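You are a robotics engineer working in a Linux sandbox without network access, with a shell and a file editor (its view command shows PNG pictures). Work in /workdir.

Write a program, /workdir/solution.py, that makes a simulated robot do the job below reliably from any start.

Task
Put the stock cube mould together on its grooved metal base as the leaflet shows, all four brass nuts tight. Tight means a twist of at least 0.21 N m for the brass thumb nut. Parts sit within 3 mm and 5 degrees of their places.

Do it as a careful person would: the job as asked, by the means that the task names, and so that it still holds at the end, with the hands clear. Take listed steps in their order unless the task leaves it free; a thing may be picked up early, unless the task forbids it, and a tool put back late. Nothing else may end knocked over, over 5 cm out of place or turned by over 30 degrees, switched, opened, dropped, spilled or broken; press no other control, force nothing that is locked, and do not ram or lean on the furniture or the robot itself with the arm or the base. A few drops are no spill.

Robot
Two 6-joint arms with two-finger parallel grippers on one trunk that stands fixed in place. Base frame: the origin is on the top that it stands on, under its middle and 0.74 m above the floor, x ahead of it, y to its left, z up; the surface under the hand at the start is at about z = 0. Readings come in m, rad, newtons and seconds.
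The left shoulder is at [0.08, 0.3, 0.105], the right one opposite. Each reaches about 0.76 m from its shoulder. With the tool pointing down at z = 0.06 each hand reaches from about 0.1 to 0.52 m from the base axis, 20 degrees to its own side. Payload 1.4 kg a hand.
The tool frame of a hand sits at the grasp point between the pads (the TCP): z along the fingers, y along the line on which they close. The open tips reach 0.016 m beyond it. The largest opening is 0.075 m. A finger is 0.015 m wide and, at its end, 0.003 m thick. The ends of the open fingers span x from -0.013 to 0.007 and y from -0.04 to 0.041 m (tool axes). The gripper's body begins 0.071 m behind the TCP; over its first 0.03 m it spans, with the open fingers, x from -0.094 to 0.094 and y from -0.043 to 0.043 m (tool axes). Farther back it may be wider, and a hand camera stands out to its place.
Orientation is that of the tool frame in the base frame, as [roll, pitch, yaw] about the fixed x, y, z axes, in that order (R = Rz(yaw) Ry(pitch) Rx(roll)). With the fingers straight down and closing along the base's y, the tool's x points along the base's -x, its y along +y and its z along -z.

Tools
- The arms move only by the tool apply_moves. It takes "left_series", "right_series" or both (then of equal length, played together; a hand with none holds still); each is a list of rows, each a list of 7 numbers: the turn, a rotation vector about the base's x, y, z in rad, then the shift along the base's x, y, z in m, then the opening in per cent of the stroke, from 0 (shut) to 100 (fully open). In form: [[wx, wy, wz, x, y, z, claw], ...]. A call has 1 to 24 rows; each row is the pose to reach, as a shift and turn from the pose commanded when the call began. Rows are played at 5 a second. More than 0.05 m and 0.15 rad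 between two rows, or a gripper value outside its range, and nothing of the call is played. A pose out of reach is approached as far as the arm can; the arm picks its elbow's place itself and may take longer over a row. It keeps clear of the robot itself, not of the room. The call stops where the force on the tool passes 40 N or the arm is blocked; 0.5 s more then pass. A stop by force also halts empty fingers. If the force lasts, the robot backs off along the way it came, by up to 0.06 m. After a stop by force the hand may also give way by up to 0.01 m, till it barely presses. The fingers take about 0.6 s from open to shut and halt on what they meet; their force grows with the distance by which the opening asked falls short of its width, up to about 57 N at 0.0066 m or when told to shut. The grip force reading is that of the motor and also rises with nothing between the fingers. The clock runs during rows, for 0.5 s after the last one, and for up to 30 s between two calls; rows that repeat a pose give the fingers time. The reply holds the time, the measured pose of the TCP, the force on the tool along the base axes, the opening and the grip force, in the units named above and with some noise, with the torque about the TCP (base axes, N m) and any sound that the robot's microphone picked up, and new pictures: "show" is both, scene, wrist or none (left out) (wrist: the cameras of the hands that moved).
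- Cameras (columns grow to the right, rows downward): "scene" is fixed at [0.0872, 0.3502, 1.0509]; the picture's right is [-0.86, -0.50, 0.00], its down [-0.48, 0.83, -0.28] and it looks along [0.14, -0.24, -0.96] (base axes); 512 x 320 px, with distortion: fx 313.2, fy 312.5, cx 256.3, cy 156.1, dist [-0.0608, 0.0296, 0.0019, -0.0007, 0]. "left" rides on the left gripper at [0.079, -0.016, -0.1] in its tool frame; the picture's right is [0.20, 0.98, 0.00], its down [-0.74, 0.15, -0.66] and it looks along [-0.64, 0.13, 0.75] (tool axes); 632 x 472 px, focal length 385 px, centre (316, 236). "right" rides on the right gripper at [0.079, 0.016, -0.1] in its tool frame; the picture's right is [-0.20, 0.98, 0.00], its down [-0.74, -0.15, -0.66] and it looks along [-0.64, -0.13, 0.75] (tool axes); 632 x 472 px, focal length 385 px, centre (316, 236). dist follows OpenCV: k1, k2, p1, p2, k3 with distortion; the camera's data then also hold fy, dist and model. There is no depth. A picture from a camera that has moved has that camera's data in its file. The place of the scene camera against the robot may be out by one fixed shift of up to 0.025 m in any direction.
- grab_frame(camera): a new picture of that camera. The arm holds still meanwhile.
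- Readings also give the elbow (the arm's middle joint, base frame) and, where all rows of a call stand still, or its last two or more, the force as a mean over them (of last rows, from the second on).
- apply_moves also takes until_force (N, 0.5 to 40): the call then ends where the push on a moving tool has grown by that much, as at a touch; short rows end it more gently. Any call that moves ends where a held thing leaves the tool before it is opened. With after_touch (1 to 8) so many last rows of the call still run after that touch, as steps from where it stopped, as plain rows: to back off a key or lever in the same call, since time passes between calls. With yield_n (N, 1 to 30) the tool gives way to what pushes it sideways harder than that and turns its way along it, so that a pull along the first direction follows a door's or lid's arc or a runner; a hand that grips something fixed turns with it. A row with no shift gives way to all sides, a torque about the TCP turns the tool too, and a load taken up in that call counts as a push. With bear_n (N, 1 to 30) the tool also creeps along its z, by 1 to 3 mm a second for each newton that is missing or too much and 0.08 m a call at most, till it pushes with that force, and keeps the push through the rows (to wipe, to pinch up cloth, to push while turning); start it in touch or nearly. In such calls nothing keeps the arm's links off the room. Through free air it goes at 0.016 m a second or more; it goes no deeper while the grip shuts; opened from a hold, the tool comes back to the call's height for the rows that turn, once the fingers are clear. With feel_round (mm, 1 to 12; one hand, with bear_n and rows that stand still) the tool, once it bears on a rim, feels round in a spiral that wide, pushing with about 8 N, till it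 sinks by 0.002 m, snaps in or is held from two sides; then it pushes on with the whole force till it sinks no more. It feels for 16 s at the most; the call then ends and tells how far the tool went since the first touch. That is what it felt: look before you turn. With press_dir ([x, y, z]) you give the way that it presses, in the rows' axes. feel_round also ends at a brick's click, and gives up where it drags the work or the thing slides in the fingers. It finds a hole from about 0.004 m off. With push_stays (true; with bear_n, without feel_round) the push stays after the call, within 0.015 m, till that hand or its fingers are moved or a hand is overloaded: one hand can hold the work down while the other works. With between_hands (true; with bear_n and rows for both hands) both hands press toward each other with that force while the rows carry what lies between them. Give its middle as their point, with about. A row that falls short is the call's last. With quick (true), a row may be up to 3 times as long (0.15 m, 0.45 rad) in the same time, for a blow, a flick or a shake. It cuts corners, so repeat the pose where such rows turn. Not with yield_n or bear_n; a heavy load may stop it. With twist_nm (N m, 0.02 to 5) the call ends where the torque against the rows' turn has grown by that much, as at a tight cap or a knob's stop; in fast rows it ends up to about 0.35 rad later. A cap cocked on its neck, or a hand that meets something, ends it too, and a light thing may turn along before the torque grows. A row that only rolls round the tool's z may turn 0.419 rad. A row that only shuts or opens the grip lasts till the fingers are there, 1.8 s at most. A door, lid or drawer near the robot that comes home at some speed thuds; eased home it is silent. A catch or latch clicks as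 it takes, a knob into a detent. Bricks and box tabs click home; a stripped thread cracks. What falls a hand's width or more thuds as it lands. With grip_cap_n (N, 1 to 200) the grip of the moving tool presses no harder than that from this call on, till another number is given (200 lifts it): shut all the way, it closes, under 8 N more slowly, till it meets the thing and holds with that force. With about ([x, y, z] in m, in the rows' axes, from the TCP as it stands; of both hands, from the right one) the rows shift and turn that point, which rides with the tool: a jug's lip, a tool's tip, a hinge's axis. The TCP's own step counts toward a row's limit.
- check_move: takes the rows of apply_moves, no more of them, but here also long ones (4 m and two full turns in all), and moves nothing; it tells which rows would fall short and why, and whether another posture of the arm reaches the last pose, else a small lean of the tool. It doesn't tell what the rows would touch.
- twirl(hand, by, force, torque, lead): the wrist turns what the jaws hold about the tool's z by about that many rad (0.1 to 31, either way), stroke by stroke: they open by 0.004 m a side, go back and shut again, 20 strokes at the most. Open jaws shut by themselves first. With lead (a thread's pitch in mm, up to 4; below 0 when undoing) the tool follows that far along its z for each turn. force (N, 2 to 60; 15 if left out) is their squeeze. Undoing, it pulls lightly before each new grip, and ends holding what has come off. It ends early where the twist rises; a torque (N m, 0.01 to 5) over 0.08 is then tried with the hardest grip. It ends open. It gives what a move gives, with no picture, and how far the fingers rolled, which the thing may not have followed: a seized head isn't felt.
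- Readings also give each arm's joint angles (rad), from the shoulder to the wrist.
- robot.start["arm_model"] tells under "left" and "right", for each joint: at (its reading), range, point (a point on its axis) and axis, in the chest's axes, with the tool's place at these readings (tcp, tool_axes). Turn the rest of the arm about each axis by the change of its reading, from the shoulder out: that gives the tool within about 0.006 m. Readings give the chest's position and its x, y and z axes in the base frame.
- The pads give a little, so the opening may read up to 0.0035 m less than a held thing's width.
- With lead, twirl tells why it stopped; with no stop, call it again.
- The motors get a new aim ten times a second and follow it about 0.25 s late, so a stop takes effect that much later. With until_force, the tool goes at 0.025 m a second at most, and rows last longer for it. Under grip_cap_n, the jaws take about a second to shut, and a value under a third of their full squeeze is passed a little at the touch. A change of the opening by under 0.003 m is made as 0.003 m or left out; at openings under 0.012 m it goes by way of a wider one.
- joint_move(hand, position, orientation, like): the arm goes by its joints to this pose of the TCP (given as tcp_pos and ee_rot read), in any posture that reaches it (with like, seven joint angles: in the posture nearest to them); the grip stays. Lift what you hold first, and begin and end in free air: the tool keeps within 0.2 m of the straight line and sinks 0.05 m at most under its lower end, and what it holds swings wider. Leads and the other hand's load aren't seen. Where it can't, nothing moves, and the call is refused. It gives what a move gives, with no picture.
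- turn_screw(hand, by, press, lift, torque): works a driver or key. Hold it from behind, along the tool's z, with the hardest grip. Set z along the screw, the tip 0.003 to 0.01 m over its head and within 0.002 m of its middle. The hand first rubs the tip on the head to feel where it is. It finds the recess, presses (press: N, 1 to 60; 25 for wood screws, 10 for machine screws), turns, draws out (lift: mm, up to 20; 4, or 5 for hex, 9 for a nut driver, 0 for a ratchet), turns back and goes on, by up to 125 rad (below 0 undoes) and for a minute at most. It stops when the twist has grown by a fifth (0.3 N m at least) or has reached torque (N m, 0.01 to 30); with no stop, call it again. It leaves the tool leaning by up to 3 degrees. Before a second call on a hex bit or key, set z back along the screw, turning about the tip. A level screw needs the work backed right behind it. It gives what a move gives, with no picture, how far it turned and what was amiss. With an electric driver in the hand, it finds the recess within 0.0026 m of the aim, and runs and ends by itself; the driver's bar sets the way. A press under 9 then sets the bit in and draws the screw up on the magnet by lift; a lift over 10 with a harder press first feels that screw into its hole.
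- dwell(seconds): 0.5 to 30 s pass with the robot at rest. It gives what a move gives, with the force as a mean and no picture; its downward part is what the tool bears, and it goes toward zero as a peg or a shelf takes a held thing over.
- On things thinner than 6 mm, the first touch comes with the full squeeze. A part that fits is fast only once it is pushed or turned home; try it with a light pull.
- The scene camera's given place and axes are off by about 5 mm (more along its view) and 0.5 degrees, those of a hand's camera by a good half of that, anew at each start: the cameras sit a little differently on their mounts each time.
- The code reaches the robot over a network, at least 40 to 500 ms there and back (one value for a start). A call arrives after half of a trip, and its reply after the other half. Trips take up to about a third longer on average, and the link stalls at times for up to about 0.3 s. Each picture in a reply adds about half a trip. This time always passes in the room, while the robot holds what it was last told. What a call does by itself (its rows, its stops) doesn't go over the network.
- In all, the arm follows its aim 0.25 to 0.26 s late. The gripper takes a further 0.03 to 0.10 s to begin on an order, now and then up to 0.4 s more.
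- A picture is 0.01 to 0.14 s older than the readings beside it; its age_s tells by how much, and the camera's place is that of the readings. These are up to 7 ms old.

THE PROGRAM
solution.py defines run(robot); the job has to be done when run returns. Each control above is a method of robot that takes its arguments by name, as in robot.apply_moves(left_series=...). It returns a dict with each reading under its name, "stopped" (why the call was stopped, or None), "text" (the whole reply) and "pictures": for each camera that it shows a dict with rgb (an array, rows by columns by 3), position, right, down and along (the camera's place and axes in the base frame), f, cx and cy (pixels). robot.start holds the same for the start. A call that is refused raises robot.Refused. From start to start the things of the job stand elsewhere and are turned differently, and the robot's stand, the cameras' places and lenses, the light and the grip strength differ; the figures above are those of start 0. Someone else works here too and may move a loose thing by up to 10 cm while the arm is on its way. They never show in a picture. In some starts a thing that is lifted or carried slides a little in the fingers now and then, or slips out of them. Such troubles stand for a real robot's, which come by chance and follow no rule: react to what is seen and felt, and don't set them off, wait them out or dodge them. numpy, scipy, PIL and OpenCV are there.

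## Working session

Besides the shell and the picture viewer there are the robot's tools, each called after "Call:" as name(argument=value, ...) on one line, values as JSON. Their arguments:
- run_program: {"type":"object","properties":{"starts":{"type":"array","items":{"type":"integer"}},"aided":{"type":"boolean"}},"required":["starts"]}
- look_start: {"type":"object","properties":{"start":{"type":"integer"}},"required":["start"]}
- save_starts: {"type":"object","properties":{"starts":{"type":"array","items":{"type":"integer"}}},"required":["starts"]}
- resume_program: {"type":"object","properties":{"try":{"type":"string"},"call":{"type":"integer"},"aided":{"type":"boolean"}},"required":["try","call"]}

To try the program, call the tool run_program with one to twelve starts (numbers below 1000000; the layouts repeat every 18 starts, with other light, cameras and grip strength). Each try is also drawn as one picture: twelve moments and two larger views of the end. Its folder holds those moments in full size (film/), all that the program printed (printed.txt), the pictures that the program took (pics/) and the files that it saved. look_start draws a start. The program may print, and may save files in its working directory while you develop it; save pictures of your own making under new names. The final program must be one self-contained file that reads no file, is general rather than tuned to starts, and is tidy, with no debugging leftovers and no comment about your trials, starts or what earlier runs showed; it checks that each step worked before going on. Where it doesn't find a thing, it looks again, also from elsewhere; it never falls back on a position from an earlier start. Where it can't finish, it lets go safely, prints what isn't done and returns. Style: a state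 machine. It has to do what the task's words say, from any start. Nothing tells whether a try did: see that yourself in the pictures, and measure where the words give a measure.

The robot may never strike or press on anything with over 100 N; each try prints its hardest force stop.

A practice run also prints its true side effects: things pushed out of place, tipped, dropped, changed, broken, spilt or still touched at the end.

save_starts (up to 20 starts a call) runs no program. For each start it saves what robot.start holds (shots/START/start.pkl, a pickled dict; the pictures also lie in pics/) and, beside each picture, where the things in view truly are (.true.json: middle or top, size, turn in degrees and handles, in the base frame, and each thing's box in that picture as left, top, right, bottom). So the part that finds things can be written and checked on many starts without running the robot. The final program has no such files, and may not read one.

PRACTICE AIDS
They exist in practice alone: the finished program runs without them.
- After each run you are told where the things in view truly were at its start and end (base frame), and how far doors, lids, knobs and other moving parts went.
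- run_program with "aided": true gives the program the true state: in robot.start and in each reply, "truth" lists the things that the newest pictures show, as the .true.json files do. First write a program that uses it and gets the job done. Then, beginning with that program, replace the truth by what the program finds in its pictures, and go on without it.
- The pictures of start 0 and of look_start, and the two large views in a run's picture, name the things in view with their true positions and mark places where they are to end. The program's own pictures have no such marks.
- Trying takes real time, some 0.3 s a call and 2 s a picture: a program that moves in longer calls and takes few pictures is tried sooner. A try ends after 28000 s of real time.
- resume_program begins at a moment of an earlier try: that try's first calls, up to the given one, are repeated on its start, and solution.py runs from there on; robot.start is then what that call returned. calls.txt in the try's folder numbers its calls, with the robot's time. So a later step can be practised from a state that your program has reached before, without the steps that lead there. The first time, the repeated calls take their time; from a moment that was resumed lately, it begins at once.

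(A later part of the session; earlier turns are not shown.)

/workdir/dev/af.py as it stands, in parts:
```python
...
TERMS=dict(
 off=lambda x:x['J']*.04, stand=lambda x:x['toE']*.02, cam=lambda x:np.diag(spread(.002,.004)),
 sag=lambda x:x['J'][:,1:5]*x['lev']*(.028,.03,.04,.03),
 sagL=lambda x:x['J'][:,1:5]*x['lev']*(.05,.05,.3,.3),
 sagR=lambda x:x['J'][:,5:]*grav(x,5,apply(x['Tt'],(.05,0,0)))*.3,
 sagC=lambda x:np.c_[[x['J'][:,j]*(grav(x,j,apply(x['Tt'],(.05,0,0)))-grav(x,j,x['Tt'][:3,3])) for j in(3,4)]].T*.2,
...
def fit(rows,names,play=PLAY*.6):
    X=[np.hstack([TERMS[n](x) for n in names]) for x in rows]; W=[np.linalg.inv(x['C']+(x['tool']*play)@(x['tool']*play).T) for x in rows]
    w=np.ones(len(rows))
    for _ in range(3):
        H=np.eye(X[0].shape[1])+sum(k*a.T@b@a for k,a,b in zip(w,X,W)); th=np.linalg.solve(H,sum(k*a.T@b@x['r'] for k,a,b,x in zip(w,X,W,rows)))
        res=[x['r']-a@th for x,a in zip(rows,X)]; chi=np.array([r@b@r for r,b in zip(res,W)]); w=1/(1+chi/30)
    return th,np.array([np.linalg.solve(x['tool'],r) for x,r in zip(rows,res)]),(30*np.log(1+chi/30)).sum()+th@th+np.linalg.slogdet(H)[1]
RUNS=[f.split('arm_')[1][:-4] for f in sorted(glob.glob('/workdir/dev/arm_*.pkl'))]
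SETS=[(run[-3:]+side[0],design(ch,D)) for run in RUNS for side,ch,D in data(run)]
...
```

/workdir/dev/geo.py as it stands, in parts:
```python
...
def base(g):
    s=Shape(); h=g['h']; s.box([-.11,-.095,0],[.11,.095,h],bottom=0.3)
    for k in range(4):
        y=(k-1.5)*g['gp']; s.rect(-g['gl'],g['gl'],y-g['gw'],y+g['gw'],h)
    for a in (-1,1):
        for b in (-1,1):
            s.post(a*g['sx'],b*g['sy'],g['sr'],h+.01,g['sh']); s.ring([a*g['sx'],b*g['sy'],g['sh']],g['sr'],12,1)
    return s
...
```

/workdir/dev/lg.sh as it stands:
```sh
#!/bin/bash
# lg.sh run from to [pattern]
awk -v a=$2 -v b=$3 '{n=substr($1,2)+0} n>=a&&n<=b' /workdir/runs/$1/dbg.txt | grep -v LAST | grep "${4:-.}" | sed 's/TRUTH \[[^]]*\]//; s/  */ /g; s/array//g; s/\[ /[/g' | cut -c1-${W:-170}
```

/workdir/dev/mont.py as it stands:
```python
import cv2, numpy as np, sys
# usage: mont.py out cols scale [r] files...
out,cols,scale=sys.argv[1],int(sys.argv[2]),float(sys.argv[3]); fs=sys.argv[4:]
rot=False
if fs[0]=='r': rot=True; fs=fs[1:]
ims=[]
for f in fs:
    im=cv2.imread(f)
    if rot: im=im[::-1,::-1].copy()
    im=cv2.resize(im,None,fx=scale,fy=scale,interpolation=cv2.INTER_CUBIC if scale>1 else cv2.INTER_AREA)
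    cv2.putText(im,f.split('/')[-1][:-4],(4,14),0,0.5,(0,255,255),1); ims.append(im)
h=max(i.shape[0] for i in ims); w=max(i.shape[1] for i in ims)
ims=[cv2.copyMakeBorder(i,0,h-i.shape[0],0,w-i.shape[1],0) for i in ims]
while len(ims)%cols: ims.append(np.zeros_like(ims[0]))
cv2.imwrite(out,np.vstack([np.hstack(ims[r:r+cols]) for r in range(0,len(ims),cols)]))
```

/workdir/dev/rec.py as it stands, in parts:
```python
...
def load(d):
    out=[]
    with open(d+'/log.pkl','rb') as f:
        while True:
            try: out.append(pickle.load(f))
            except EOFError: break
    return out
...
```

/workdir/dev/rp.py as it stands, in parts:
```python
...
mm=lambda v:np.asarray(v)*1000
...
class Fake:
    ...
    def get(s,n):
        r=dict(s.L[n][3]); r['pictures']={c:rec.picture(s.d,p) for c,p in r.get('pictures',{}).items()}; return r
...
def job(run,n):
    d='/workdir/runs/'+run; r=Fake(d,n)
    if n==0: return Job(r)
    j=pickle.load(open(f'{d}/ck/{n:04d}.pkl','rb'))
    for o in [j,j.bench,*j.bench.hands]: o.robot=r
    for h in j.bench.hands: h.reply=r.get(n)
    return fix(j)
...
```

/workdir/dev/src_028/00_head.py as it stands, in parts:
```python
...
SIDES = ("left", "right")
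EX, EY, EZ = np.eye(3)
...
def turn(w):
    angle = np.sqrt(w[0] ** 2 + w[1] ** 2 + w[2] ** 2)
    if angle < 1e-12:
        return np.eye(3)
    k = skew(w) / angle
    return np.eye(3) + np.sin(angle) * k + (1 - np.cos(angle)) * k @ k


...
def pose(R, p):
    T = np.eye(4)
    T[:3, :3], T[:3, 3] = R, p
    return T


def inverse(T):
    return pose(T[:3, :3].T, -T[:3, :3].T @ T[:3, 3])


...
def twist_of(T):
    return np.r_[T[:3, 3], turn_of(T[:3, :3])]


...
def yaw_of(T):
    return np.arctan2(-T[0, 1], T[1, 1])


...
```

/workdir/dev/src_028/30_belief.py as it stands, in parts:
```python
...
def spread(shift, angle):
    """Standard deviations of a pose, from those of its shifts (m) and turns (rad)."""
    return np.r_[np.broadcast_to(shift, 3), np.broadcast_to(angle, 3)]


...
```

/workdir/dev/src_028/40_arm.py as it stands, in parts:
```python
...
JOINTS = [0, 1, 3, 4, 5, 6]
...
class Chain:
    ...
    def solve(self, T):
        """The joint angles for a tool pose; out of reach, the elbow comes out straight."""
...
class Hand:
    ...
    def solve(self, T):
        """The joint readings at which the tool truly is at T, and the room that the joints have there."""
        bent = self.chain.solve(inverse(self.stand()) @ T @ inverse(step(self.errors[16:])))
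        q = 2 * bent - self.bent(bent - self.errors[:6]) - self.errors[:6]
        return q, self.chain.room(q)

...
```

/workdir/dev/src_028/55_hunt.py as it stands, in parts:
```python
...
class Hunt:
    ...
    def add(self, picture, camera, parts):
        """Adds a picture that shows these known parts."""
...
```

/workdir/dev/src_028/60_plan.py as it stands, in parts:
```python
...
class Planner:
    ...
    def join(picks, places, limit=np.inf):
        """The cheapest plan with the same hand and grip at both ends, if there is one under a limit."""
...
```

```bash
cd /workdir && cat > /tmp/t5.py <<'EOF'
import sys; sys.path.insert(0,'/workdir/dev')
from af import *
for run in RUNS:
    out,chains=pickle.load(open(f'/workdir/dev/arm_{run}.pkl','rb'))
    for s,c in zip(SIDES,chains):
        D=[d for d in out if d['side']==s]
        print(run[-3:],s[0],mm(c.foot[:2]),mm(c.shoulder),mm(c.lengths),mm(c.bends),mm(c.reach))
        if D: print('      off',np.round(mm(D[-1]['err'][:6])),'stand',np.round(mm(D[-1]['err'][6:12])),'sag',np.round(mm(D[-1]['err'][12:16])),'cam',mm(D[-1]['cam'][:3,3]))
def frame(x,k):
    a=x['A'][k]; b=x['A'][k+1]; return np.c_[a,b,np.cross(a,b)]
TERMS.update(t4=lambda x:x['toE'][:,:3]@frame(x,3)*.005,t5=lambda x:x['toE'][:,:3]@frame(x,4)*.005,
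  r4=lambda x:(x['toE']@np.r_[np.cross(x['P'][4],a:=frame(x,3)[:,2]),a])[:,None]*.02,r5=lambda x:(x['toE']@np.r_[np.cross(x['P'][4],a:=frame(x,4)[:,2]),a])[:,None]*.02,
  r1=lambda x:(x['toE']@np.r_[np.cross(x['P'][1],a:=frame(x,0)[:,2]),a])[:,None]*.02,
  camL=lambda x:np.diag(spread(.005,.02)))
b=[fit(r,B) for _,r in SETS]
print('      ',*['%6s'%n for n,_ in SETS])
for extra in (['t4'],['t5'],['r4'],['r5'],['r1'],['camL'],['twist'],['t4','t5'],['t4','t5','r4','r5','r1','twist']):
    f=[fit(r,B+extra) for _,r in SETS]; print('%-6s'%','.join(extra),*['%6.0f'%(x[2]-y[2]) for x,y in zip(f,b)],mm(np.vstack([x[1] for x in f]).std(0)),f[5][0][22:])
EOF
OMP_NUM_THREADS=1 python3 /tmp/t5.py
```

```text
220 l [ 59.9 300.1] [ 20. 105.] [264.  252.2  74. ] [   0.  -240.2   -0.5] [ 44.   -0.  166.3]
      off [  3.   4.   7. -18.  15.  32.] stand [ -1.   2.  -1.  -0. -12.  -5.] sag [29. -4. 47. 31.] cam [ 72.6 -15.8 -97.3]
220 r [  59.9 -299.9] [ 20. 105.] [264.  252.3  74. ] [  -0.1 -240.     0.9] [ 44.   -0.  166.3]
      off [ -4.  15.  -2.  30. -24.  -3.] stand [  6.  -1.  -1.  -3. -17.  -8.] sag [19. 13. 56. 49.] cam [ 77.4  16.5 -97.9]
222 l [ 60. 300.] [ 20.  104.9] [264.  252.2  74.1] [  -0.  -240.3    0.3] [ 44.    0.  166.3]
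      off [  3.   6.  10. -34.  -8.   7.] stand [ -0.  -0.   4.   3. -10.  -5.] sag [18. 18. 32.  7.] cam [ 79.4 -15.  -99.2]
222 r [  60. -300.] [ 20.  104.9] [264.  252.2  74. ] [   0.  -240.3   -0.1] [ 44.    0.  166.3]
      off [ -7.   8.  -1. -42. -31.   7.] stand [-10.  -6.   1.  -2. -12. -12.] sag [21.  2. 48. 38.] cam [ 77.9  16.1 -98.6]
223 l [ 60. 300.] [ 20. 105.] [264.  252.3  74. ] [  -0.3 -240.2    1. ] [ 43.9  -0.  166.4]
      off [  3.   4.  -4. -74. -58.  22.] stand [-5.  5.  2.  8. -8. -3.] sag [15.  6.  7.  7.] cam [ 79.  -15.9 -99.3]
223 r [  60. -300.] [ 20. 105.] [264.  252.2  73.9] [  -0.2 -240.    -1.2] [ 44.1   0.  166.3]
      off [ -1.  15.   4.   4.  40. -35.] stand [  5.   1.  -0.  -0. -22.  -4.] sag [23.  3. 74. 50.] cam [  78.8   14.3 -103.1]
226 l [ 60. 300.] [ 20. 105.] [264.  252.2  74. ] [   0.2 -240.5    0.3] [ 43.9  -0.  166.3]
      off [ -9.   5. -16.  10. -38. 110.] stand [ 3.  5. -3.  3. -8. 15.] sag [27. -4. 31. 22.] cam [ 75.2 -18.  -99.4]
226 r [  60. -300.] [ 20. 105.] [264.  252.2  74. ] [   0.1 -240.2    0.1] [ 44.    0.  166.4]
      off [   4.    2.   22. -135.   -8.  -50.] stand [-12.  -5.   8.  -3.  -5.  16.] sag [18. -8. 27. 82.] cam [ 77.8  15.3 -97.2]
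232 l [ 59.9 300.2] [ 20. 105.] [264.1 252.2  74. ] [  -0.  -240.1    0.4] [ 43.9  -0.  166.3]
      off [ -7.   2.   6.  38.   2. -21.] stand [  0.   4.  -2.   8. -10.  12.] sag [28. -1. 56. 56.] cam [ 77.7 -15.5 -97.9]
232 r [  59.9 -299.8] [ 20. 105.] [264.  252.3  74. ] [  -0.2 -240.2   -0.2] [ 44.1   0.  166.3]
      off [  3.  10.   4. -14. -28.  78.] stand [ -0.  -2.   0.  -1. -17.   5.] sag [16.  9. 68. 42.] cam [ 82.7  19.4 -99.5]
233 l [ 59.9 300.1] [ 20.  104.9] [264.1 252.2  73.9] [  -0.2 -239.9   -0.4] [ 44.    0.  166.3]
      off [ -6.   9.  -6.   2. -27.  53.] stand [  3.   3.  -2.   2. -14.  10.] sag [31.  2. 54. 39.] cam [ 79.8 -13.5 -99. ]
233 r [  59.9 -299.9] [ 20.  104.9] [264.  252.2  74.1] [   0.1 -240.4    0.3] [ 44.   -0.1 166.2]
      off [ -3.   9.  -6. -30. -59. -12.] stand [ -1.  -4.  -1.  -5. -13.  -7.] sag [11. 19. 54. 22.] cam [  75.9   13.8 -100.6]
         220l   220r   222r   223r   226l   226r   232l   232r   233l   233r
t4          6      5    -12    -10      6   -266     -7    -10      7     -0 [0.7 0.6 0.5 2.8 3.1 2.4] [ 2.  -1.1 -2.3]
t5          7     -4    -10     -9      7   -107      6    -17      5     -1 [0.9 0.6 0.6 2.8 3.  2.4] [-1.4 -1.8 -0. ]
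r4          1      3      2     -4    -10     -1      3     -6      0      1 [0.9 0.6 0.6 2.8 3.  2.5] [-0.3]
r5          3      4      4      4      5    -30      2     -1      3      2 [0.9 0.7 0.6 2.8 3.  2.3] [0.7]
r1          3      4     -6      4      2    -17      3      2      4     -0 [0.9 0.7 0.6 2.8 3.  2.4] [-0.8]
camL       11     12     11     12     10    -20     11     11     11     10 [0.9 0.6 0.6 2.7 3.  2.5] [-1.   1.4 -1.4 -0.1  1.1 -1.1]
twist       1     -6      4     -0    -10   -441     -7    -24      2    -11 [0.6 0.6 0.6 2.8 3.1 2.1] [ 3.9 -1.3 -0.   3.7  4.2  1.4]
t4,t5      12      1     -6     -5     11   -282     -2    -19     12     -1 [0.7 0.6 0.5 2.7 3.  2.4] [ 2.1 -0.6 -2.4 -0.6 -1.7  0.2]
t4,t5,r4,r5,r1,twist     18     -6    -12     -4      7   -563     -6    -21     21      1 [0.6 0.5 0.5 2.6 3.1 2.1] [ 0.8 -0.4 -1.4 -0.4 -1.   0.4 -1.2 -0.3  0.5  3.8 -1.6 -0.4  3.1  0.3  0. ]
```

```bash
cd /workdir && cat > /tmp/t6.py <<'EOF'
import sys; sys.path.insert(0,'/workdir/dev')
from af import *
def frame(x,k):
    a=x['A'][k]; b=x['A'][k+1]; return np.c_[a,b,np.cross(a,b)]
rot=lambda x,p,a:(x['toE']@np.r_[np.cross(p,a),a])[:,None]
TERMS.update(t4=lambda x:x['toE'][:,:3]@frame(x,3)*.005,t5=lambda x:x['toE'][:,:3]@frame(x,4)*.005,t0=lambda x:x['toE'][:,:3]@frame(x,0)*.005,
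  r4=lambda x:rot(x,x['P'][4],frame(x,3)[:,2])*.02,r5=lambda x:rot(x,x['P'][4],frame(x,4)[:,2])*.02,r1=lambda x:rot(x,x['P'][1],frame(x,0)[:,2])*.02,
  drift=lambda x:x['J']*(x['k']-600)/600*.005)
single=[]
for n in [n for n in TERMS if n not in B]:
    for i in range(TERMS[n](SETS[0][1][0]).shape[1]):
        single.append(f'{n}.{i}')
        for _,rows in SETS:
            for x in rows: x[f'{n}.{i}']=5*TERMS[n](x)[:,i:i+1]
for n in B:
    for _,rows in SETS:
        for x in rows: x['_'+n]=TERMS[n](x)
    TERMS[n]=lambda x,n=n:x['_'+n]
for s in single: TERMS[s]=lambda x,s=s:x[s]
for name in sys.argv[1:]:
    rows=dict(SETS)[name]; cur=list(B); print(name,fit(rows,cur)[2])
    for _ in range(4):
        f=sorted((fit(rows,cur+[s])[2],s) for s in single if s not in cur); cur.append(f[0][1])
        print('  ',[(round(a),b) for a,b in f[:5]],fit(rows,cur)[0][22:]*5)
EOF
OMP_NUM_THREADS=1 python3 /tmp/t6.py 226r 223r 232r
```

```text
226r 1315.9153739969015
   [(1045, 'twist.1'), (1047, 'twist.0'), (1156, 't4.2'), (1160, 'twist.3'), (1172, 'length.2')] [-3.8]
   [(924, 'length.0'), (947, 't4.2'), (955, 'length.2'), (975, 't0.1'), (975, 't4.0')] [-3.7  3. ]
   [(862, 'twist.0'), (876, 'flex.0'), (886, 't4.2'), (888, 'length.2'), (889, 'sin2.2')] [-2.3  3.   3.6]
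   [(812, 'twist.3'), (828, 'sin2.2'), (830, 'sin1.8'), (831, 'flex.0'), (831, 'gain.1')] [-0.8  3.1  4.5  3.1]
223r 444.39224104730295
   [(407, 'drift.0'), (416, 'sin1.11'), (430, 'sin2.5'), (430, 'flex.0'), (431, 'drift.5')] [0.5]
   [(396, 'flex.0'), (397, 'twist.1'), (397, 'sin1.11'), (399, 'sin2.0'), (400, 't4.1')] [0.5 1. ]
   [(388, 'twist.1'), (390, 'sin2.0'), (391, 't4.1'), (391, 't5.0'), (391, 'twist.3')] [ 0.6  0.9 -0.6]
   [(378, 'sin2.0'), (384, 't4.1'), (384, 't5.0'), (384, 'sin1.0'), (386, 'twist.4')] [ 0.6  0.8 -0.7 -1.2]
232r 317.0351619386938
   [(291, 'twist.1'), (301, 'sin1.6'), (301, 'sin2.6'), (302, 'sin1.0'), (303, 'sin2.0')] [-1.3]
   [(284, 'drift.4'), (288, 'length.1'), (288, 'sin2.1'), (288, 'sin2.10'), (289, 'sin1.4')] [-1.4 -0.5]
   [(282, 'sin1.3'), (282, 'sin2.1'), (282, 'sin2.9'), (283, 'length.2'), (283, 'length.1')] [-1.3 -0.5  2.7]
   [(280, 'sin2.1'), (282, 'sin1.4'), (282, 'sin2.10'), (283, 'sagR.0'), (283, 'length.2')] [-1.3 -0.5  2.8  1.9]
```

```bash
cd /workdir && cat > /tmp/t4.py <<'EOF'
import sys; sys.path.insert(0,'/workdir/dev')
from af import *
rows=dict(SETS)['226r']
TERMS['camL']=lambda x:np.diag(spread(.01,.03)); TERMS['offL']=lambda x:x['J']*.1
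N=B+['camL','offL']
good=[x for x in rows if not(793<x['k']<956 or 1071<x['k']<1153 or x['k']>1234)]
th,_,c=fit(good,N); print(c,len(good),th)
for x in good[::2]:
    r=np.linalg.solve(x['tool'],x['r']-np.hstack([TERMS[n](x) for n in N])@th); R=x['Tt'][:3,:3]
    print(x['k'],x['held'],np.round(x['q']*100).astype(int),'world',mm(R@r[:3]),mm(R@r[3:]),'play',mm(x['play'][:3]),'F',x['F'])
EOF
OMP_NUM_THREADS=1 python3 /tmp/t4.py
```

```text
567.4150607782583 79 [ 0.   0.1  0.2 -0.2  0.   0.2 -0.1 -0.1  0.9  0.2 -0.1 -0.  -0.2  0.   0.   0.   0.2 -0.2 -0.9 -0.2 -0.8  0.4 -1.   0.1  0.1  0.   1.4 -1.7  0.   0.1  0.4 -0.5  0.   0.6]
47 long slat [ 40  49 147 102 121 -85] world [-0.6  1.6  0.5] [-0.8  3.7  0.1] play [ 0.6  0.9 -1.5] F [2.2 1.2 1.2]
53 long slat [ 39  49 148 100 121 -85] world [-0.7  1.9  0.6] [-1.1  3.   1.1] play [ 0.4  1.1 -1.4] F [ 1.2  1.8 -2.1]
62 None [ 41  51 137 113 125 -85] world [-1.7  0.1  0.7] [-2.6  0.6 -2. ] play [ 1.1  0.1 -1.1] F [-0.7  0.2 -0.6]
84 long slat [ 40  34 171  85 113 -81] world [ 0.6  2.5 -0.3] [2.  0.6 1.2] play [-0.1  0.4 -0.9] F [ 2.1  0.8 -0.1]
90 None [ 42  35 160  98 117 -81] world [-0.6  0.7 -0.3] [-1.   0.9 -2.1] play [ 0.9 -0.3 -0.8] F [-0.2 -0.2 -2. ]
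477 None [ 37  42 137 137 163  64] world [0.5 1.5 0.5] [ 0.8 -8.5  0.3] play [-1.  -0.  -0.1] F [ 0.6  0.6 -0.4]
496 bar [ 65  62 113 130 181  91] world [-0.1 -0.   0.5] [-2.5 -5.6 -0.8] play [-0.3 -0.3 -0.1] F [0.2 0.7 0.5]
503 bar [ 65  62 121 122 181  91] world [1.2 1.1 0.2] [-3.6 -4.  -0.2] play [-0.3 -0.2  0.3] F [1.7 1.5 1. ]
521 nut [  71   10  181  134  157 -163] world [-0.8 -0.8 -0.1] [2.6 1.9 0.6] play [-0.4 -0.7 -0.7] F [ 1.1  0.6 -0.5]
528 None [  72   10  172  143  157 -162] world [-2.7 -2.3 -0.2] [ 2.4  0.1 -0.7] play [-0.3 -0.5 -0.7] F [ 0.4 -0.3 -0.7]
546 nut [ 78  49 131 128 158   4] world [-1.1 -0.3  0.1] [ 3.3 -6.8  0.6] play [-0.2 -1.   0.1] F [ 1.9  0.9 -1.6]
556 None [ 78  47 121 137 156   3] world [-3.3 -1.3 -0.3] [ 1.4 -7.7 -0.1] play [-0.  -0.4 -0. ] F [-1.7 -1.6 -1.2]
582 None [ 34  41 135 113 177  49] world [-1.6  1.6  0.4] [-0.9  1.1  1. ] play [-0.3  0.   0. ] F [-0.3 -0.2 -1.4]
608 None [ 30  63 102 141 158   5] world [ 2.  -0.1 -0.3] [ 1.   4.4 -4. ] play [-5.2 -3.3  2. ] F [3.4 2.  1.5]
617 None [  32   64  110  144  138 -114] world [ 0.7 -1.1 -0.3] [ 0.2  0.5 -2.5] play [ 1.  -5.   0.8] F [-3.  -0.9 -1.2]
625 None [  32   65  109  144  139 -112] world [ 0.9 -1.   0. ] [-0.8  0.5 -2. ] play [ 0.7 -5.1  0.6] F [-2.2 -1.6 -1. ]
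634 None [  32   64  109  145  139 -114] world [ 1.  -0.8  0. ] [-1.9  1.6 -2.1] play [ 0.6 -5.   0.6] F [-2.7 -1.1 -1.4]
646 None [  32   65  109  144  139 -113] world [ 1.  -0.9  0.2] [-0.5 -0.4 -2.5] play [ 0.6 -4.8  0.4] F [-1.7 -0.8 -0.6]
654 None [  32   64  110  144  139 -113] world [ 0.8 -0.8  0.3] [-1.1  0.2 -1.5] play [ 0.4 -4.5  0.3] F [-2.7 -1.8 -1.2]
662 None [  32   64  110  144  139 -114] world [ 0.8 -0.9  0.3] [-1.2  1.4 -2.4] play [ 0.5 -4.2  0.3] F [-1.6 -0.8 -0.3]
670 None [  32   63  112  143  138 -113] world [ 0.7 -0.5  0.4] [-0.7  0.1 -1.4] play [ 0.2 -3.9  0.2] F [-3.1 -1.1 -1.7]
678 None [  32   64  109  145  138 -113] world [ 0.6 -0.7 -0. ] [-1.4  2.8 -2.7] play [ 0.4 -3.8  0.5] F [-1.3 -0.3 -0.9]
690 None [  32   63  112  143  139 -114] world [ 0.6 -0.5  0.2] [-1.1  0.  -2.6] play [ 0.2 -3.5  0.3] F [-3.8 -1.6 -0.9]
698 None [  32   64  110  144  139 -113] world [ 0.6 -0.3  0.3] [-2.3  1.4 -1.9] play [ 0.  -3.5  0.3] F [-2.4 -0.5 -1.5]
706 None [  32   63  112  143  139 -113] world [ 0.9 -0.5  0.3] [-1.1  0.8 -2.7] play [ 0.2 -3.5  0.3] F [-3.5 -1.1 -1.5]
714 None [  32   63  112  142  138 -114] world [ 0.5 -0.5  0.3] [ 0.5  1.8 -0.9] play [ 0.3 -2.9  0.1] F [ 0.1  0.2 -1. ]
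722 None [  33   64  112  144  139 -114] world [ 0.8 -0.7 -0. ] [-2.   3.1 -2.6] play [ 0.4 -3.1  0.5] F [-1.1 -0.1 -0.1]
727 None [  70    6  189  130  158 -194] world [-0.7 -0.1 -0.5] [0.2 1.6 7. ] play [-2.6 -0.2 -0.3] F [1.4 2.5 0.1]
739 None [  70    6  190  130  157 -193] world [-1.   0.5 -0.4] [ 1.7 -3.1  5.8] play [-2.8 -0.6 -0.5] F [1.2 1.4 0.8]
751 None [  70    6  190  129  157 -193] world [-0.6 -0.  -0.4] [-0.4 -1.3  5. ] play [-2.2 -0.2 -0.5] F [ 2.   1.5 -0.5]
763 None [  70    6  191  129  157 -193] world [-0.8  0.6 -0.3] [ 1.  -2.4  6. ] play [-2.4 -0.7 -0.7] F [1.4 1.6 0.9]
775 None [  70    6  191  128  157 -194] world [-0.6  0.7 -0.5] [ 0.9 -2.   6.4] play [-2.3 -0.6 -0.4] F [0.7 2.3 0.6]
787 None [  70    7  191  128  158 -194] world [-0.2 -0.1 -0.4] [-0.9 -1.5  4.3] play [-1.7  0.  -0.5] F [0.2 1.1 0.5]
956 None [ 43  77  91 132 113 -99] world [ 4.5 -2.7 -3.4] [ 1.2  5.7 -2.6] play [ 2.7 -8.1  2. ] F [-0.2  0.1 -1. ]
1034 None [  32   64  111  145  139 -122] world [ 0.6 -0.9 -0.2] [-0.7  2.1 -2. ] play [ 0.7 -2.9  0.4] F [-2.9 -1.4 -1.4]
1045 None [  32   63  113  144  138 -123] world [ 0.2 -0.6 -0.1] [-2.1  2.4 -1.4] play [ 0.3 -2.5  0.3] F [-1.5 -1.9 -0.6]
1058 None [  70    6  191  127  157 -193] world [-0.6  0.  -1.1] [-0.7 -1.4  5.7] play [-2.3 -0.2  0.1] F [2.  1.7 0. ]
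1215 None [ 31  65 104 138 156   3] world [ 2.   0.8 -0.1] [ 3.5  5.3 -0.6] play [-3.  -1.5  0.7] F [3.6 1.1 0.9]
1220 None [  32   63  114  143  137 -124] world [-0.2 -0.6  0.2] [-0.   3.5 -0.9] play [ 0.3 -1.9 -0. ] F [2.8 0.3 0.2]
1230 None [  70    9  189  129  158 -193] world [ 0.2  0.2 -0.3] [ 1.  -2.8  6. ] play [-2.  -0.5 -0.5] F [1.6 1.  0.8]
```

```bash
cd /workdir && dev/lg.sh 028_start226 580 620 "obs\|STATE\|PLAN\|nut \[" | cut -c1-170; cat > /tmp/t7.py <<'EOF'
import sys,glob; sys.path.insert(0,'/workdir/dev')
from rp import *
last=None
for f in sorted(glob.glob('/workdir/runs/028_start226/ck/*.pkl')):
    j=pickle.load(open(f,'rb')); b=j.bench
    if b.base.local is None: continue
    v=np.r_[mm(b.base.local[:2,3]),mm(yaw_of(b.base.local))/3,mm(b.hands[1].errors[:6])/3]
    if last is None or np.abs(v-last).max()>1.5: print(f[-8:-4],j.state,mm(b.base.local[:3,3]),mm(yaw_of(b.base.local)).round(),mm(b.hands[1].errors[:16]).round(),mm(b.hands[1].camera.local[:3,3])); last=v
EOF
python3 /tmp/t7.py
```

```text
[581] STATE inspect 1239s
[582] obs r OK b262:0.90 n84:0.85 0.4s F [-0.3 -0.2 -1.4] op 42.1
[582] STATE progress 1240s
[582] STATE choose 1240s
[582] STATE consider 1240s
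[582] PLAN (0.55, 'right', 'nut#6', 'tilt', 0.5, ([0., 0., 5.]), 'seat', '', '', ([60., -80., 73.])) 0.2s
[582] STATE pick 1241s
[584] obs r OK n84:0.83 0.3s F [0.3 0.3 0.9] op 42.1
[586] obs r OK n85:0.71 | n85:0.75 0.4s F [1. -0.4 2.1] op 42.1
[588] obs r OK n85:0.77 | n85:0.78 0.4s F [-0.4 0.8 1.4] op 42.1
[589] STATE carry 1250s
[591] obs r OK n55:0.79 | n55:0.79 0.4s F [-1.1 0.3 -1.2] op 27.0
[593] obs r OK b182:0.84 n56:0.79 | b172:0.87 n54:0.76 0.5s F [-3. -1.8 -2.1] op 27.0
[593] STATE fit 1262s
[595] obs r OK b163:0.85 n56:0.80 | b164:0.86 n54:0.75 0.5s F [3.4 2.1 0.5] op 27.0
[597] obs r OK b143:0.86 n56:0.79 | b143:0.86 n54:0.78 0.6s F [2.2 0.8 -0.1] op 27.0
[602] obs r OK b127:0.85 n56:0.78 | b130:0.85 n56:0.80 0.5s F [-2.1 0.4 2.5] op 27.0
[602] STATE release 1279s
[605] STATE inspect 1285s
[606] obs r OK b214:0.83 n84:0.76 | b212:0.84 n84:0.80 0.5s F [-4.1 -2.6 -1.5] op 41.8
[606] STATE progress 1286s
[606] STATE choose 1286s
[606] STATE screw 1286s
[608] obs r OK b379:0.76 n85:0.67 | b376:0.83 n85:0.74 0.9s F [3.4 2. 1.5] op 41.8
[608] nut [-60. -80. 73.] inbase [59.7 79.5 81. ] yaw 85.0 tilt 0 [0.073, 0.089]
[611] obs r OK b671:0.82 n84:0.79 | b671:0.82 n84:0.79 0.6s F [-3.6 -1.9 -1.3] op 41.8
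[611] nut [-60. -79.9 73.6] inbase [59.7 79.5 81. ] yaw 85.0 tilt 0 [0.073, 0.089]
[617] obs r OK b666:0.82 n85:0.78 | b662:0.84 n85:0.81 0.6s F [-3. -0.9 -1.2] op 42.5
[617] nut [-60. -80. 73.2] inbase [59.7 79.5 81. ] yaw -52.0 tilt 0 [0.073, 0.089]
[619] obs r OK b670:0.84 n84:0.76 | b668:0.85 n84:0.77 0.7s F [-3.1 -1.6 -0.3] op 42.5
[619] nut [-60. -80. 73.2] inbase [59.7 79.5 81. ] yaw -52.0 tilt 0 [0.073, 0.089]
0034 pick [390.2 -92.2  -0. ] 1365.0 [  7. -10. -17. -90.  -8. -49. -11.  -5.  -2. -11.   4.  12.   2.  -1.   1.  -1.] [ 77.4  15.3 -95.9]
0045 fit [390.9 -92.3  -0. ] 1363.0 [  7.  -4. -15. -93.  -9. -48. -11.  -6.  -1.  -9.  -0.  13.  10.  13.  29.   0.] [ 77.4  15.5 -96.1]
0058 release [391.1 -92.4  -0. ] 1364.0 [   7.   -5.   -4. -103.   -9.  -48.  -11.   -6.    2.   -9.   -1.   13.   10.   13.   31.   -0.] [ 77.4  15.5 -96.1]
0157 fit [390.8 -92.2  -0. ] 1366.0 [   8.   -3.   -0. -108.  -11.  -50.  -11.   -7.    2.   -7.   -3.   14.   14.   16.   32.    0.] [ 77.3  15.7 -96.4]
0503 release [390.9 -91.2   0. ] 1364.0 [   6.    2.    1. -111.   -6.  -46.  -12.   -5.    3.   -3.   -6.   17.   18.    4.   38.   11.] [ 77.5  15.3 -96.4]
0722 screw [390.4 -91.2   0.1] 1363.0 [   4.    3.   12. -123.   -7.  -48.  -12.   -5.    5.   -3.   -6.   18.   12.  -11.   59.   19.] [ 77.8  15.2 -96.9]
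0956 screw [390.5 -91.1   0.1] 1363.0 [   4.    2.   19. -131.   -8.  -50.  -12.   -5.    7.   -3.   -5.   17.   18.   -5.   31.   69.] [ 77.7  15.3 -97.1]
```

```bash
cd /workdir && cat > /tmp/t8.py <<'EOF'
import sys; sys.path.insert(0,'/workdir/dev')
from af import *
for name,rows in SETS:
    o=[]
    for a,b in zip(rows,rows[1:]):
        if a['state']=='fit' and b['state']=='inspect' and b['k']-a['k']<6 and a['held']!='lid':
            H=turn(-EZ*np.arctan2(*(a['P'][4]-a['P'][0])[1::-1]))
            w=[H@(x['Tt']@x['cam'])[:3,:3]@x['r'].reshape(2,3).T for x in (a,b)]
            o.append(mm((w[1]-w[0]).T.ravel()))
            if name=='226r': print('   ',a['k'],np.round(a['q']*100),np.round(b['q']*100),o[-1],'sd',mm(np.sqrt(np.diag(b['C']))))
    print(name,len(o),np.mean(o,0),np.std(o,0))
EOF
OMP_NUM_THREADS=1 python3 /tmp/t8.py
```

```text
220l 8 [-0.3  0.2  0.1 -0.5  0.1 -0.1] [0.3 0.2 0.2 0.7 1.6 0.8]
220r 5 [ 0.  -0.3 -0.1  0.5 -2.2 -0.2] [0.4 0.3 0.6 1.3 2.4 1.5]
222r 13 [ 0.   0.  -0.1 -0.1  0.5 -0.4] [0.5 0.3 0.4 1.3 2.8 1.3]
223r 12 [ 0.  -0.4 -0.1  1.1  0.3  0.3] [0.4 0.3 0.5 1.5 2.2 0.9]
226l 7 [ 0.2  0.3  0.6 -2.2  2.   0. ] [0.2 0.3 0.4 2.4 2.4 1.4]
    58 [ 41.  52. 148. 100. 125. -85.] [ 41.  51. 137. 113. 125. -85.] [-1.  -0.2 -0.2  0.9  0.4 -0.9] sd [0.5 0.6 0.4 3.4 2.8 2.7]
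    86 [ 42.  38. 170.  85. 117. -81.] [ 42.  35. 160.  98. 117. -81.] [-0.9 -0.1 -0.   1.   3.9 -0.6] sd [0.5 0.6 0.3 3.3 2.6 2.4]
    503 [ 65.  62. 121. 122. 181.  91.] [ 65.  62. 109. 134. 181.  90.] [-1.2 -0.2 -0.2 -0.8 -0.5 -0.9] sd [0.8 1.  0.6 4.5 3.7 2.7]
    524 [  71.   11.  185.  130.  157. -162.] [  72.   10.  172.  143.  157. -162.] [-0.9  0.7 -0.1 -0.7 -2.7 -0.6] sd [1.  0.9 0.6 4.4 4.2 2.6]
    552 [ 78.  47. 136. 123. 156.   3.] [ 78.  47. 121. 137. 156.   3.] [-0.3  0.9  0.  -4.4  0.8 -1.7] sd [1.  0.9 0.7 4.4 4.4 3. ]
226r 5 [-0.8  0.2 -0.1 -0.8  0.4 -0.9] [0.3 0.5 0.1 2.  2.1 0.4]
232l 7 [-0.2  0.4  0.8 -0.4  0.3 -0. ] [0.2 0.4 0.5 1.5 1.8 1. ]
232r 6 [ 0.1 -0.1 -0.2  2.7  0.8  0. ] [0.8 0.6 0.7 2.2 2.6 0.7]
233l 12 [ 0.   0.3  0.  -0.2  0.   0.5] [0.3 0.4 0.4 1.6 1.  0.9]
233r 1 [ 0.5 -0.  -0.6  0.5 -1.3  1.4] [0. 0. 0. 0. 0. 0.]
```

```bash
cd /workdir && cat > /tmp/t4.py <<'EOF'
import sys; sys.path.insert(0,'/workdir/dev')
from af import *
rows=dict(SETS)['226r']
TERMS['camL']=lambda x:np.diag(spread(.01,.03)); TERMS['offL']=lambda x:x['J']*.1
N=['offL','stand','cam','sag']
for name,sel in (('early',lambda k:k<607),('late',lambda k:k>607),('late12',lambda k:607<k<793 or 1026<k<1071)):
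    good=[x for x in rows if sel(x['k'])]
    th,_,c=fit(good,N); print(name,c,len(good),th[:6]*100,th[6:12]*20,th[12:])
    seen=set()
    for x in rows:
        key=(x['k']<607,*np.round(x['q']*5))
        if key in seen or name=='late12': continue
        seen.add(key)
        r=np.linalg.solve(x['tool'],x['r']-np.hstack([TERMS[n](x) for n in N])@th); R=x['Tt'][:3,:3]
        print('  ',x['k'],np.round(x['q']*100).astype(int),'world',mm(R@r[:3]),mm(R@r[3:]),'tool',mm(r[:3]))
EOF
OMP_NUM_THREADS=1 python3 /tmp/t4.py
```

```text
early 137.3937747354073 26 [  0.2   1.9 -14.2  17.7   0.1   1. ] [-0.1  0.1 -4.5  0.6 -6.  -0. ] [ 0.1  0.1  0.2 -0.6 -0.  -0.2  0.1  0.   0.2  0.4]
   47 [ 40  49 147 102 121 -85] world [-0.1  0.2  0.3] [-1.3  3.5  0. ] tool [-0.3  0.1 -0.2]
   58 [ 41  52 148 100 125 -85] world [ 0.3 -0.4  0.4] [-3.9 -0.  -1. ] tool [ 0.1 -0.4 -0.5]
   62 [ 41  51 137 113 125 -85] world [ 0.1 -0.8  0.2] [-3.2  0.7 -1.9] tool [ 0.6 -0.2 -0.5]
   80 [ 41  35 170  86 114 -81] world [0.4 0.1 0.1] [ 1.9  0.  -0.3] tool [-0.2 -0.3  0. ]
   84 [ 40  34 171  85 113 -81] world [-0.2  0.5  0.3] [1.6 1.  1. ] tool [-0.6  0.3 -0.1]
   90 [ 42  35 160  98 117 -81] world [ 0.3 -0.7 -0.2] [-1.5  1.4 -2.2] tool [ 0.6 -0.4 -0.1]
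   444 [ 53 -16 192 128 158   3] world [ 0.  -0.  -0.4] [2.6 3.9 3. ] tool [ 0.1 -0.   0.4]
   477 [ 37  42 137 137 163  64] world [ 0.7  0.  -0.6] [ 1.7 -2.   0.9] tool [-0.6  0.2  0.7]
   492 [ 65  64 106 136 181  91] world [ 0.2  0.2 -0.7] [-4.1  0.5 -1.6] tool [0.1 0.2 0.7]
   496 [ 65  62 113 130 181  91] world [-0.2 -0.1 -0.2] [ 1.2 -2.1 -0.7] tool [ 0.2 -0.2  0.1]
   521 [  71   10  181  134  157 -163] world [0.1 0.3 0.2] [2.2 2.3 1.5] tool [-0.1 -0.3 -0.2]
   524 [  71   11  185  130  157 -162] world [ 0.2 -0.3  0.1] [0.7 2.8 0.8] tool [ 0.4  0.1 -0.1]
   528 [  72   10  172  143  157 -162] world [-0.1  0.1 -0. ] [2.  0.3 0.2] tool [-0.2  0.   0. ]
   543 [ 77  49 129 129 157   4] world [-0.1 -0.2  0.1] [ 3.4 -2.8  1.5] tool [ 0.2 -0.1 -0.1]
   546 [ 78  49 131 128 158   4] world [ 0.3 -0.4 -0.1] [ 3.4 -3.8  0.9] tool [ 0.1 -0.5  0.1]
   556 [ 78  47 121 137 156   3] world [-0.4 -0.  -0.3] [ 1.5 -4.6  0.2] tool [0.3 0.2 0.3]
   569 [ 33  44 139 108 174  50] world [0.2 0.4 0.1] [-0.8  8.3  1. ] tool [-0.2  0.4 -0. ]
   582 [ 34  41 135 113 177  49] world [ 0.3  0.2 -0.4] [1.2 4.1 0.6] tool [-0.1  0.2  0.5]
   606 [ 56  64 102 113 181  49] world [ 1.4  0.  -0.2] [ 3.2 -0.1  0.3] tool [-1.1 -0.1  0.9]
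   608 [ 30  63 102 141 158   5] world [ 6.  -1.3 -1.4] [ 0.9  8.  -3.8] tool [-4.9 -3.   2.5]
   611 [  32   63  110  144  139 -113] world [ 4.4 -1.  -1.6] [-0.7  1.8 -1.3] tool [ 1.1 -4.5  1.4]
   617 [  32   64  110  144  138 -114] world [ 5.  -1.2 -1.6] [-1.3  0.4 -1.9] tool [ 1.3 -5.   1.4]
   724 [ 64  27 155 143 156 -40] world [0.2 0.  0.3] [0.5 2.1 1.3] tool [-0.1 -0.2 -0.3]
   727 [  70    6  189  130  158 -194] world [-0.6  1.  -0. ] [0.9 1.6 7.9] tool [-1.  -0.7  0. ]
   733 [  70    6  190  130  157 -194] world [-1.   1.5 -0.1] [ 2.2 -0.8  6.8] tool [-1.6 -0.9  0.1]
   739 [  70    6  190  130  157 -193] world [-1.   1.6  0.1] [ 2.4 -3.1  6.6] tool [-1.6 -1.  -0.1]
   751 [  70    6  190  129  157 -193] world [-0.7  1.   0.1] [ 0.3 -1.2  5.9] tool [-1.1 -0.6 -0.1]
   757 [  70    6  190  129  157 -193] world [-0.8  1.7  0. ] [ 2.2 -1.8  7.3] tool [-1.5 -1.2 -0. ]
   796 [ 51  58 114 103 159  10] world [ 1.  -0.8 -0.1] [ 4.6  6.1 -0. ] tool [-0.4 -1.1  0.3]
   799 [ 43  81  84 136 113 -98] world [11.3 -3.5 -3.9] [ 5.8  9.  -4.4] tool [  4.6 -11.4   1.9]
   841 [ 43  75  94 130 113 -99] world [ 8.8 -3.1 -2.1] [  3.    4.7 -11.4] tool [ 3.6 -8.8  0.6]
   849 [ 43  77  91 132 114 -99] world [ 9.9  0.3 -4.1] [2.6 6.4 2.5] tool [ 1.6 -9.8  3.9]
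   1076 [  42   86   77  144  109 -109] world [13.1 -3.1 -4. ] [ 0.6  7.3 -4.2] tool [  5.3 -12.9   1.3]
   1087 [  42   85   78  143  111 -110] world [12.8 -3.  -4.5] [ 0.6  4.7 -5.6] tool [  5.6 -12.5   2. ]
late 703.9358744873219 100 [ -14.9  -30.2  160.2 -135.9    3.2  -13.4] [ 1.  10.5 20.4 -0.9  8.8  0.3] [-1.   4.  -4.9 -0.4  0.4  0.4  2.2 -3.5 -0.7 -1.4]
   47 [ 40  49 147 102 121 -85] world [2.4 6.5 2.3] [-1.7  5.2  1.7] tool [-7.1 -1.   1. ]
   58 [ 41  52 148 100 125 -85] world [4.5 6.2 1.8] [-4.   0.1  0.5] tool [-7.2 -3.2  1.1]
   62 [ 41  51 137 113 125 -85] world [-0.3  4.   2.3] [-3.6  1.  -0.4] tool [-4.4  1.1 -0.6]
   80 [ 41  35 170  86 114 -81] world [6.1 8.3 1.6] [0.2 4.9 1.8] tool [-8.8 -4.3  3.5]
   84 [ 40  34 171  85 113 -81] world [5.5 8.7 1.9] [-0.   6.4  3.2] tool [-9.2 -3.6  3.5]
   90 [ 42  35 160  98 117 -81] world [2.4 5.8 1.8] [-3.2  5.8 -0.2] tool [-6.3 -1.2  1.4]
   444 [ 53 -16 192 128 158   3] world [ 0.2 -1.2  1. ] [-3.8  8.6  4.3] tool [ 0.3 -1.1 -1.1]
   477 [ 37  42 137 137 163  64] world [ 3.1 -1.6  0.2] [-0.2 -5.2  1.8] tool [-3.3 -1.   0.2]
   492 [ 65  64 106 136 181  91] world [-1.3 -3.5  0.4] [-5.3 -4.9 -0.3] tool [ 0.4 -3.6 -0.5]
   496 [ 65  62 113 130 181  91] world [ 0.2 -2.5  1.1] [-0.2 -7.2  0.5] tool [-1.  -2.4 -0.8]
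   521 [  71   10  181  134  157 -163] world [-1.  -0.5  0. ] [-1.6  1.1  2.4] tool [-0.4  1.  -0. ]
   524 [  71   11  185  130  157 -162] world [ 0.3 -0.2 -0.3] [-2.9  1.4  1.7] tool [ 0.4 -0.1  0.3]
   528 [  72   10  172  143  157 -162] world [-4.2 -3.   0. ] [-1.9 -0.6  1.1] tool [-1.1  5.1 -0.1]
   543 [ 77  49 129 129 157   4] world [-4.   0.6  0.1] [-1.  -7.6  2.7] tool [ 2.3  3.2 -0.6]
   546 [ 78  49 131 128 158   4] world [-3.3  0.6 -0.1] [-1.1 -8.9  2.1] tool [ 1.8  2.8 -0.2]
   556 [ 78  47 121 137 156   3] world [-6.9 -1.5 -0.5] [-3.2 -9.4  1.4] tool [ 5.8  4.1 -0.6]
   569 [ 33  44 139 108 174  50] world [ 6.1 -0.4  2.1] [1.1 7.8 2.9] tool [-6.4  0.4  0.4]
   582 [ 34  41 135 113 177  49] world [ 3.6 -1.7  1.6] [3.3 3.9 2.7] tool [-4.1 -1.3  0.1]
   606 [ 56  64 102 113 181  49] world [-0.5 -2.   2.3] [ 4.5 -1.9  3.2] tool [-0.6 -2.  -2.4]
   608 [ 30  63 102 141 158   5] world [ 2.5 -2.4 -0.2] [ 2.3  2.8 -2.6] tool [-1.5 -3.1  0.6]
   611 [  32   63  110  144  139 -113] world [-0.9 -0.5 -0. ] [ 1.4 -3.3 -0.4] tool [ 0.5  0.8 -0.1]
   617 [  32   64  110  144  138 -114] world [-0.4 -0.6  0. ] [ 0.8 -4.6 -1.1] tool [ 0.6  0.4 -0.2]
   724 [ 64  27 155 143 156 -40] world [-2.  -0.   0.5] [-3.7 -3.3  2.2] tool [ 0.9  1.8 -0.5]
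   727 [  70    6  189  130  158 -194] world [-0.2 -0.  -0.4] [-2.9  2.1  8.8] tool [-0.1  0.1  0.4]
   733 [  70    6  190  130  157 -194] world [-0.6  0.6 -0.5] [-1.8 -0.3  7.6] tool [-0.8 -0.3  0.5]
   739 [  70    6  190  130  157 -193] world [-0.6  0.7 -0.3] [-1.6 -2.5  7.6] tool [-0.8 -0.4  0.3]
   751 [  70    6  190  129  157 -193] world [-0.1  0.2 -0.3] [-3.7 -0.8  6.8] tool [-0.2 -0.1  0.3]
   757 [  70    6  190  129  157 -193] world [-0.2  1.  -0.5] [-1.7 -1.2  8.2] tool [-0.6 -0.8  0.5]
   796 [ 51  58 114 103 159  10] world [-0.7  0.8  2.4] [5.  6.8 2.7] tool [-0.9  1.  -2.3]
   799 [ 43  81  84 136 113 -98] world [ 0.2 -1.2 -0.7] [ 5.7  7.5 -2.7] tool [ 1.4 -0.2 -0. ]
   841 [ 43  75  94 130 113 -99] world [-0.7 -0.2  1.2] [ 2.9  4.2 -9.6] tool [-0.4  0.6 -1.2]
   849 [ 43  77  91 132 114 -99] world [ 0.1  3.  -0.9] [2.5 5.4 4.3] tool [-2.2 -0.   2.2]
   1076 [  42   86   77  144  109 -109] world [ 0.5 -1.2 -0.5] [ 0.5  4.9 -2.5] tool [ 1.4 -0.5 -0.2]
   1087 [  42   85   78  143  111 -110] world [ 0.5 -1.3 -1.3] [ 0.6  2.2 -4. ] tool [ 1.8 -0.4  0.5]
late12 209.30056209251165 46 [ -29.3  -14.1  176.2 -155.9   14.7  -31.3] [-2.1 18.4 42.4 17.   5.  -0.7] [-0.8  0.2 -0.7  0.5 -0.2 -0.1 -0.1 -0.4 -1.1  0.3]
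```

```bash
cd /workdir && cat > /tmp/t9.py <<'EOF'
import sys,glob; sys.path.insert(0,'/workdir/dev')
from rp import *
np.set_printoptions(precision=4)
j=job('028_start226',606); r=j.robot; h=j.bench.hands[1]
for k in (492,582,606,608,611,724,796,799,1076):
    rep=r.L[k][3]; T=pose(Rotation.from_euler('xyz',rep['right_ee_rot']).as_matrix(),rep['right_tcp_pos']); q=np.array(rep['right_joint angles'])
    p=rep['pictures']['right']; C=pose(np.array([p['right'],p['down'],p['along']]).T,p['position'])
    print(k,q,mm(h.chain.solve(T)-q[JOINTS]).round(1),mm(twist_of(inverse(T)@C)).round(1),p['f'],p['cx'],p['cy'],p.get('age_s'),rep['right_force'],rep['right_elbow'])
EOF
python3 /tmp/t9.py; cd runs/028_start226/ov; python3 /workdir/dev/mont.py /tmp/m.png 2 0.7 0606.jpg 0608.jpg 0611.jpg 0796.jpg
```

```text
492 [0.648 0.637 0.    1.065 1.36  1.812 0.911] [-0.3  0.8 -0.3  0.8 -1.7  0.1] [  79.2   15.5  -99.5 -516.1 -634.5 1690. ] 385.0 316.0 236.0 0.027 [3.5, 3.5, 1.1] [0.201, -0.193, 0.3172]
582 [0.344 0.407 0.    1.346 1.133 1.766 0.492] [-0.1 -2.   1.7 -0.5  1.   0.9] [  79.1   15.7  -99.5 -514.  -633.6 1689.9] 385.0 316.0 236.0 0.046 [-0.3, -0.2, -1.4] [0.1771, -0.2579, 0.3481]
606 [0.557 0.639 0.    1.018 1.129 1.808 0.489] [ 0.2 -1.9  1.5 -0.1  0.6 -0.9] [  79.    15.6  -99.4 -514.6 -633.1 1690.6] 385.0 316.0 236.0 0.035 [-4.1, -2.6, -1.5] [0.21, -0.206, 0.3171]
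608 [0.298 0.627 0.    1.023 1.407 1.581 0.051] [ 0.5 -2.5  2.2 -1.7 -0.2 -0.3] [  78.9   15.7  -99.6 -514.5 -634.4 1690.4] 385.0 316.0 236.0 0.037 [3.4, 2.0, 1.5] [0.227, -0.2491, 0.319]
611 [ 0.318  0.632  0.     1.103  1.445  1.384 -1.131] [ 0.3  0.5 -0.3  0.1  0.   0.3] [  79.2   15.5  -99.6 -513.2 -633.1 1690.5] 385.0 316.0 236.0 0.049 [-3.6, -1.9, -1.3] [0.227, -0.2448, 0.3179]
724 [ 0.646  0.269  0.     1.546  1.433  1.566 -0.398] [-0.4 -1.3  0.3  1.2 -0.8 -0.1] [  79.    15.6  -99.4 -514.1 -633.7 1691.2] 385.0 316.0 236.0 0.031 [2.8, 0.8, 0.6] [0.132, -0.2458, 0.3599]
796 [0.511 0.583 0.    1.136 1.031 1.597 0.098] [ 0.4 -0.5  0.   1.6 -0.8 -1.1] [  79.5   15.7  -99.5 -513.9 -634.9 1690.3] 385.0 316.0 236.0 0.031 [2.1, 1.4, 1.5] [0.2041, -0.219, 0.326]
799 [ 0.428  0.805  0.     0.841  1.361  1.127 -0.977] [ 0.1  1.2 -1.3  1.9  1.2 -0.3] [  79.2   15.7  -99.4 -513.4 -634.  1689.9] 385.0 316.0 236.0 0.034 [-4.2, -1.2, -1.5] [0.2508, -0.2131, 0.2879]
1076 [ 0.421  0.859  0.     0.77   1.438  1.089 -1.093] [-1.4  0.3 -2.4  2.6 -0.5 -0.5] [  79.1   15.7  -99.5 -513.7 -634.2 1689.9] 385.0 316.0 236.0 0.052 [-4.1, -0.7, -0.1] [0.261, -0.2099, 0.2781]
```

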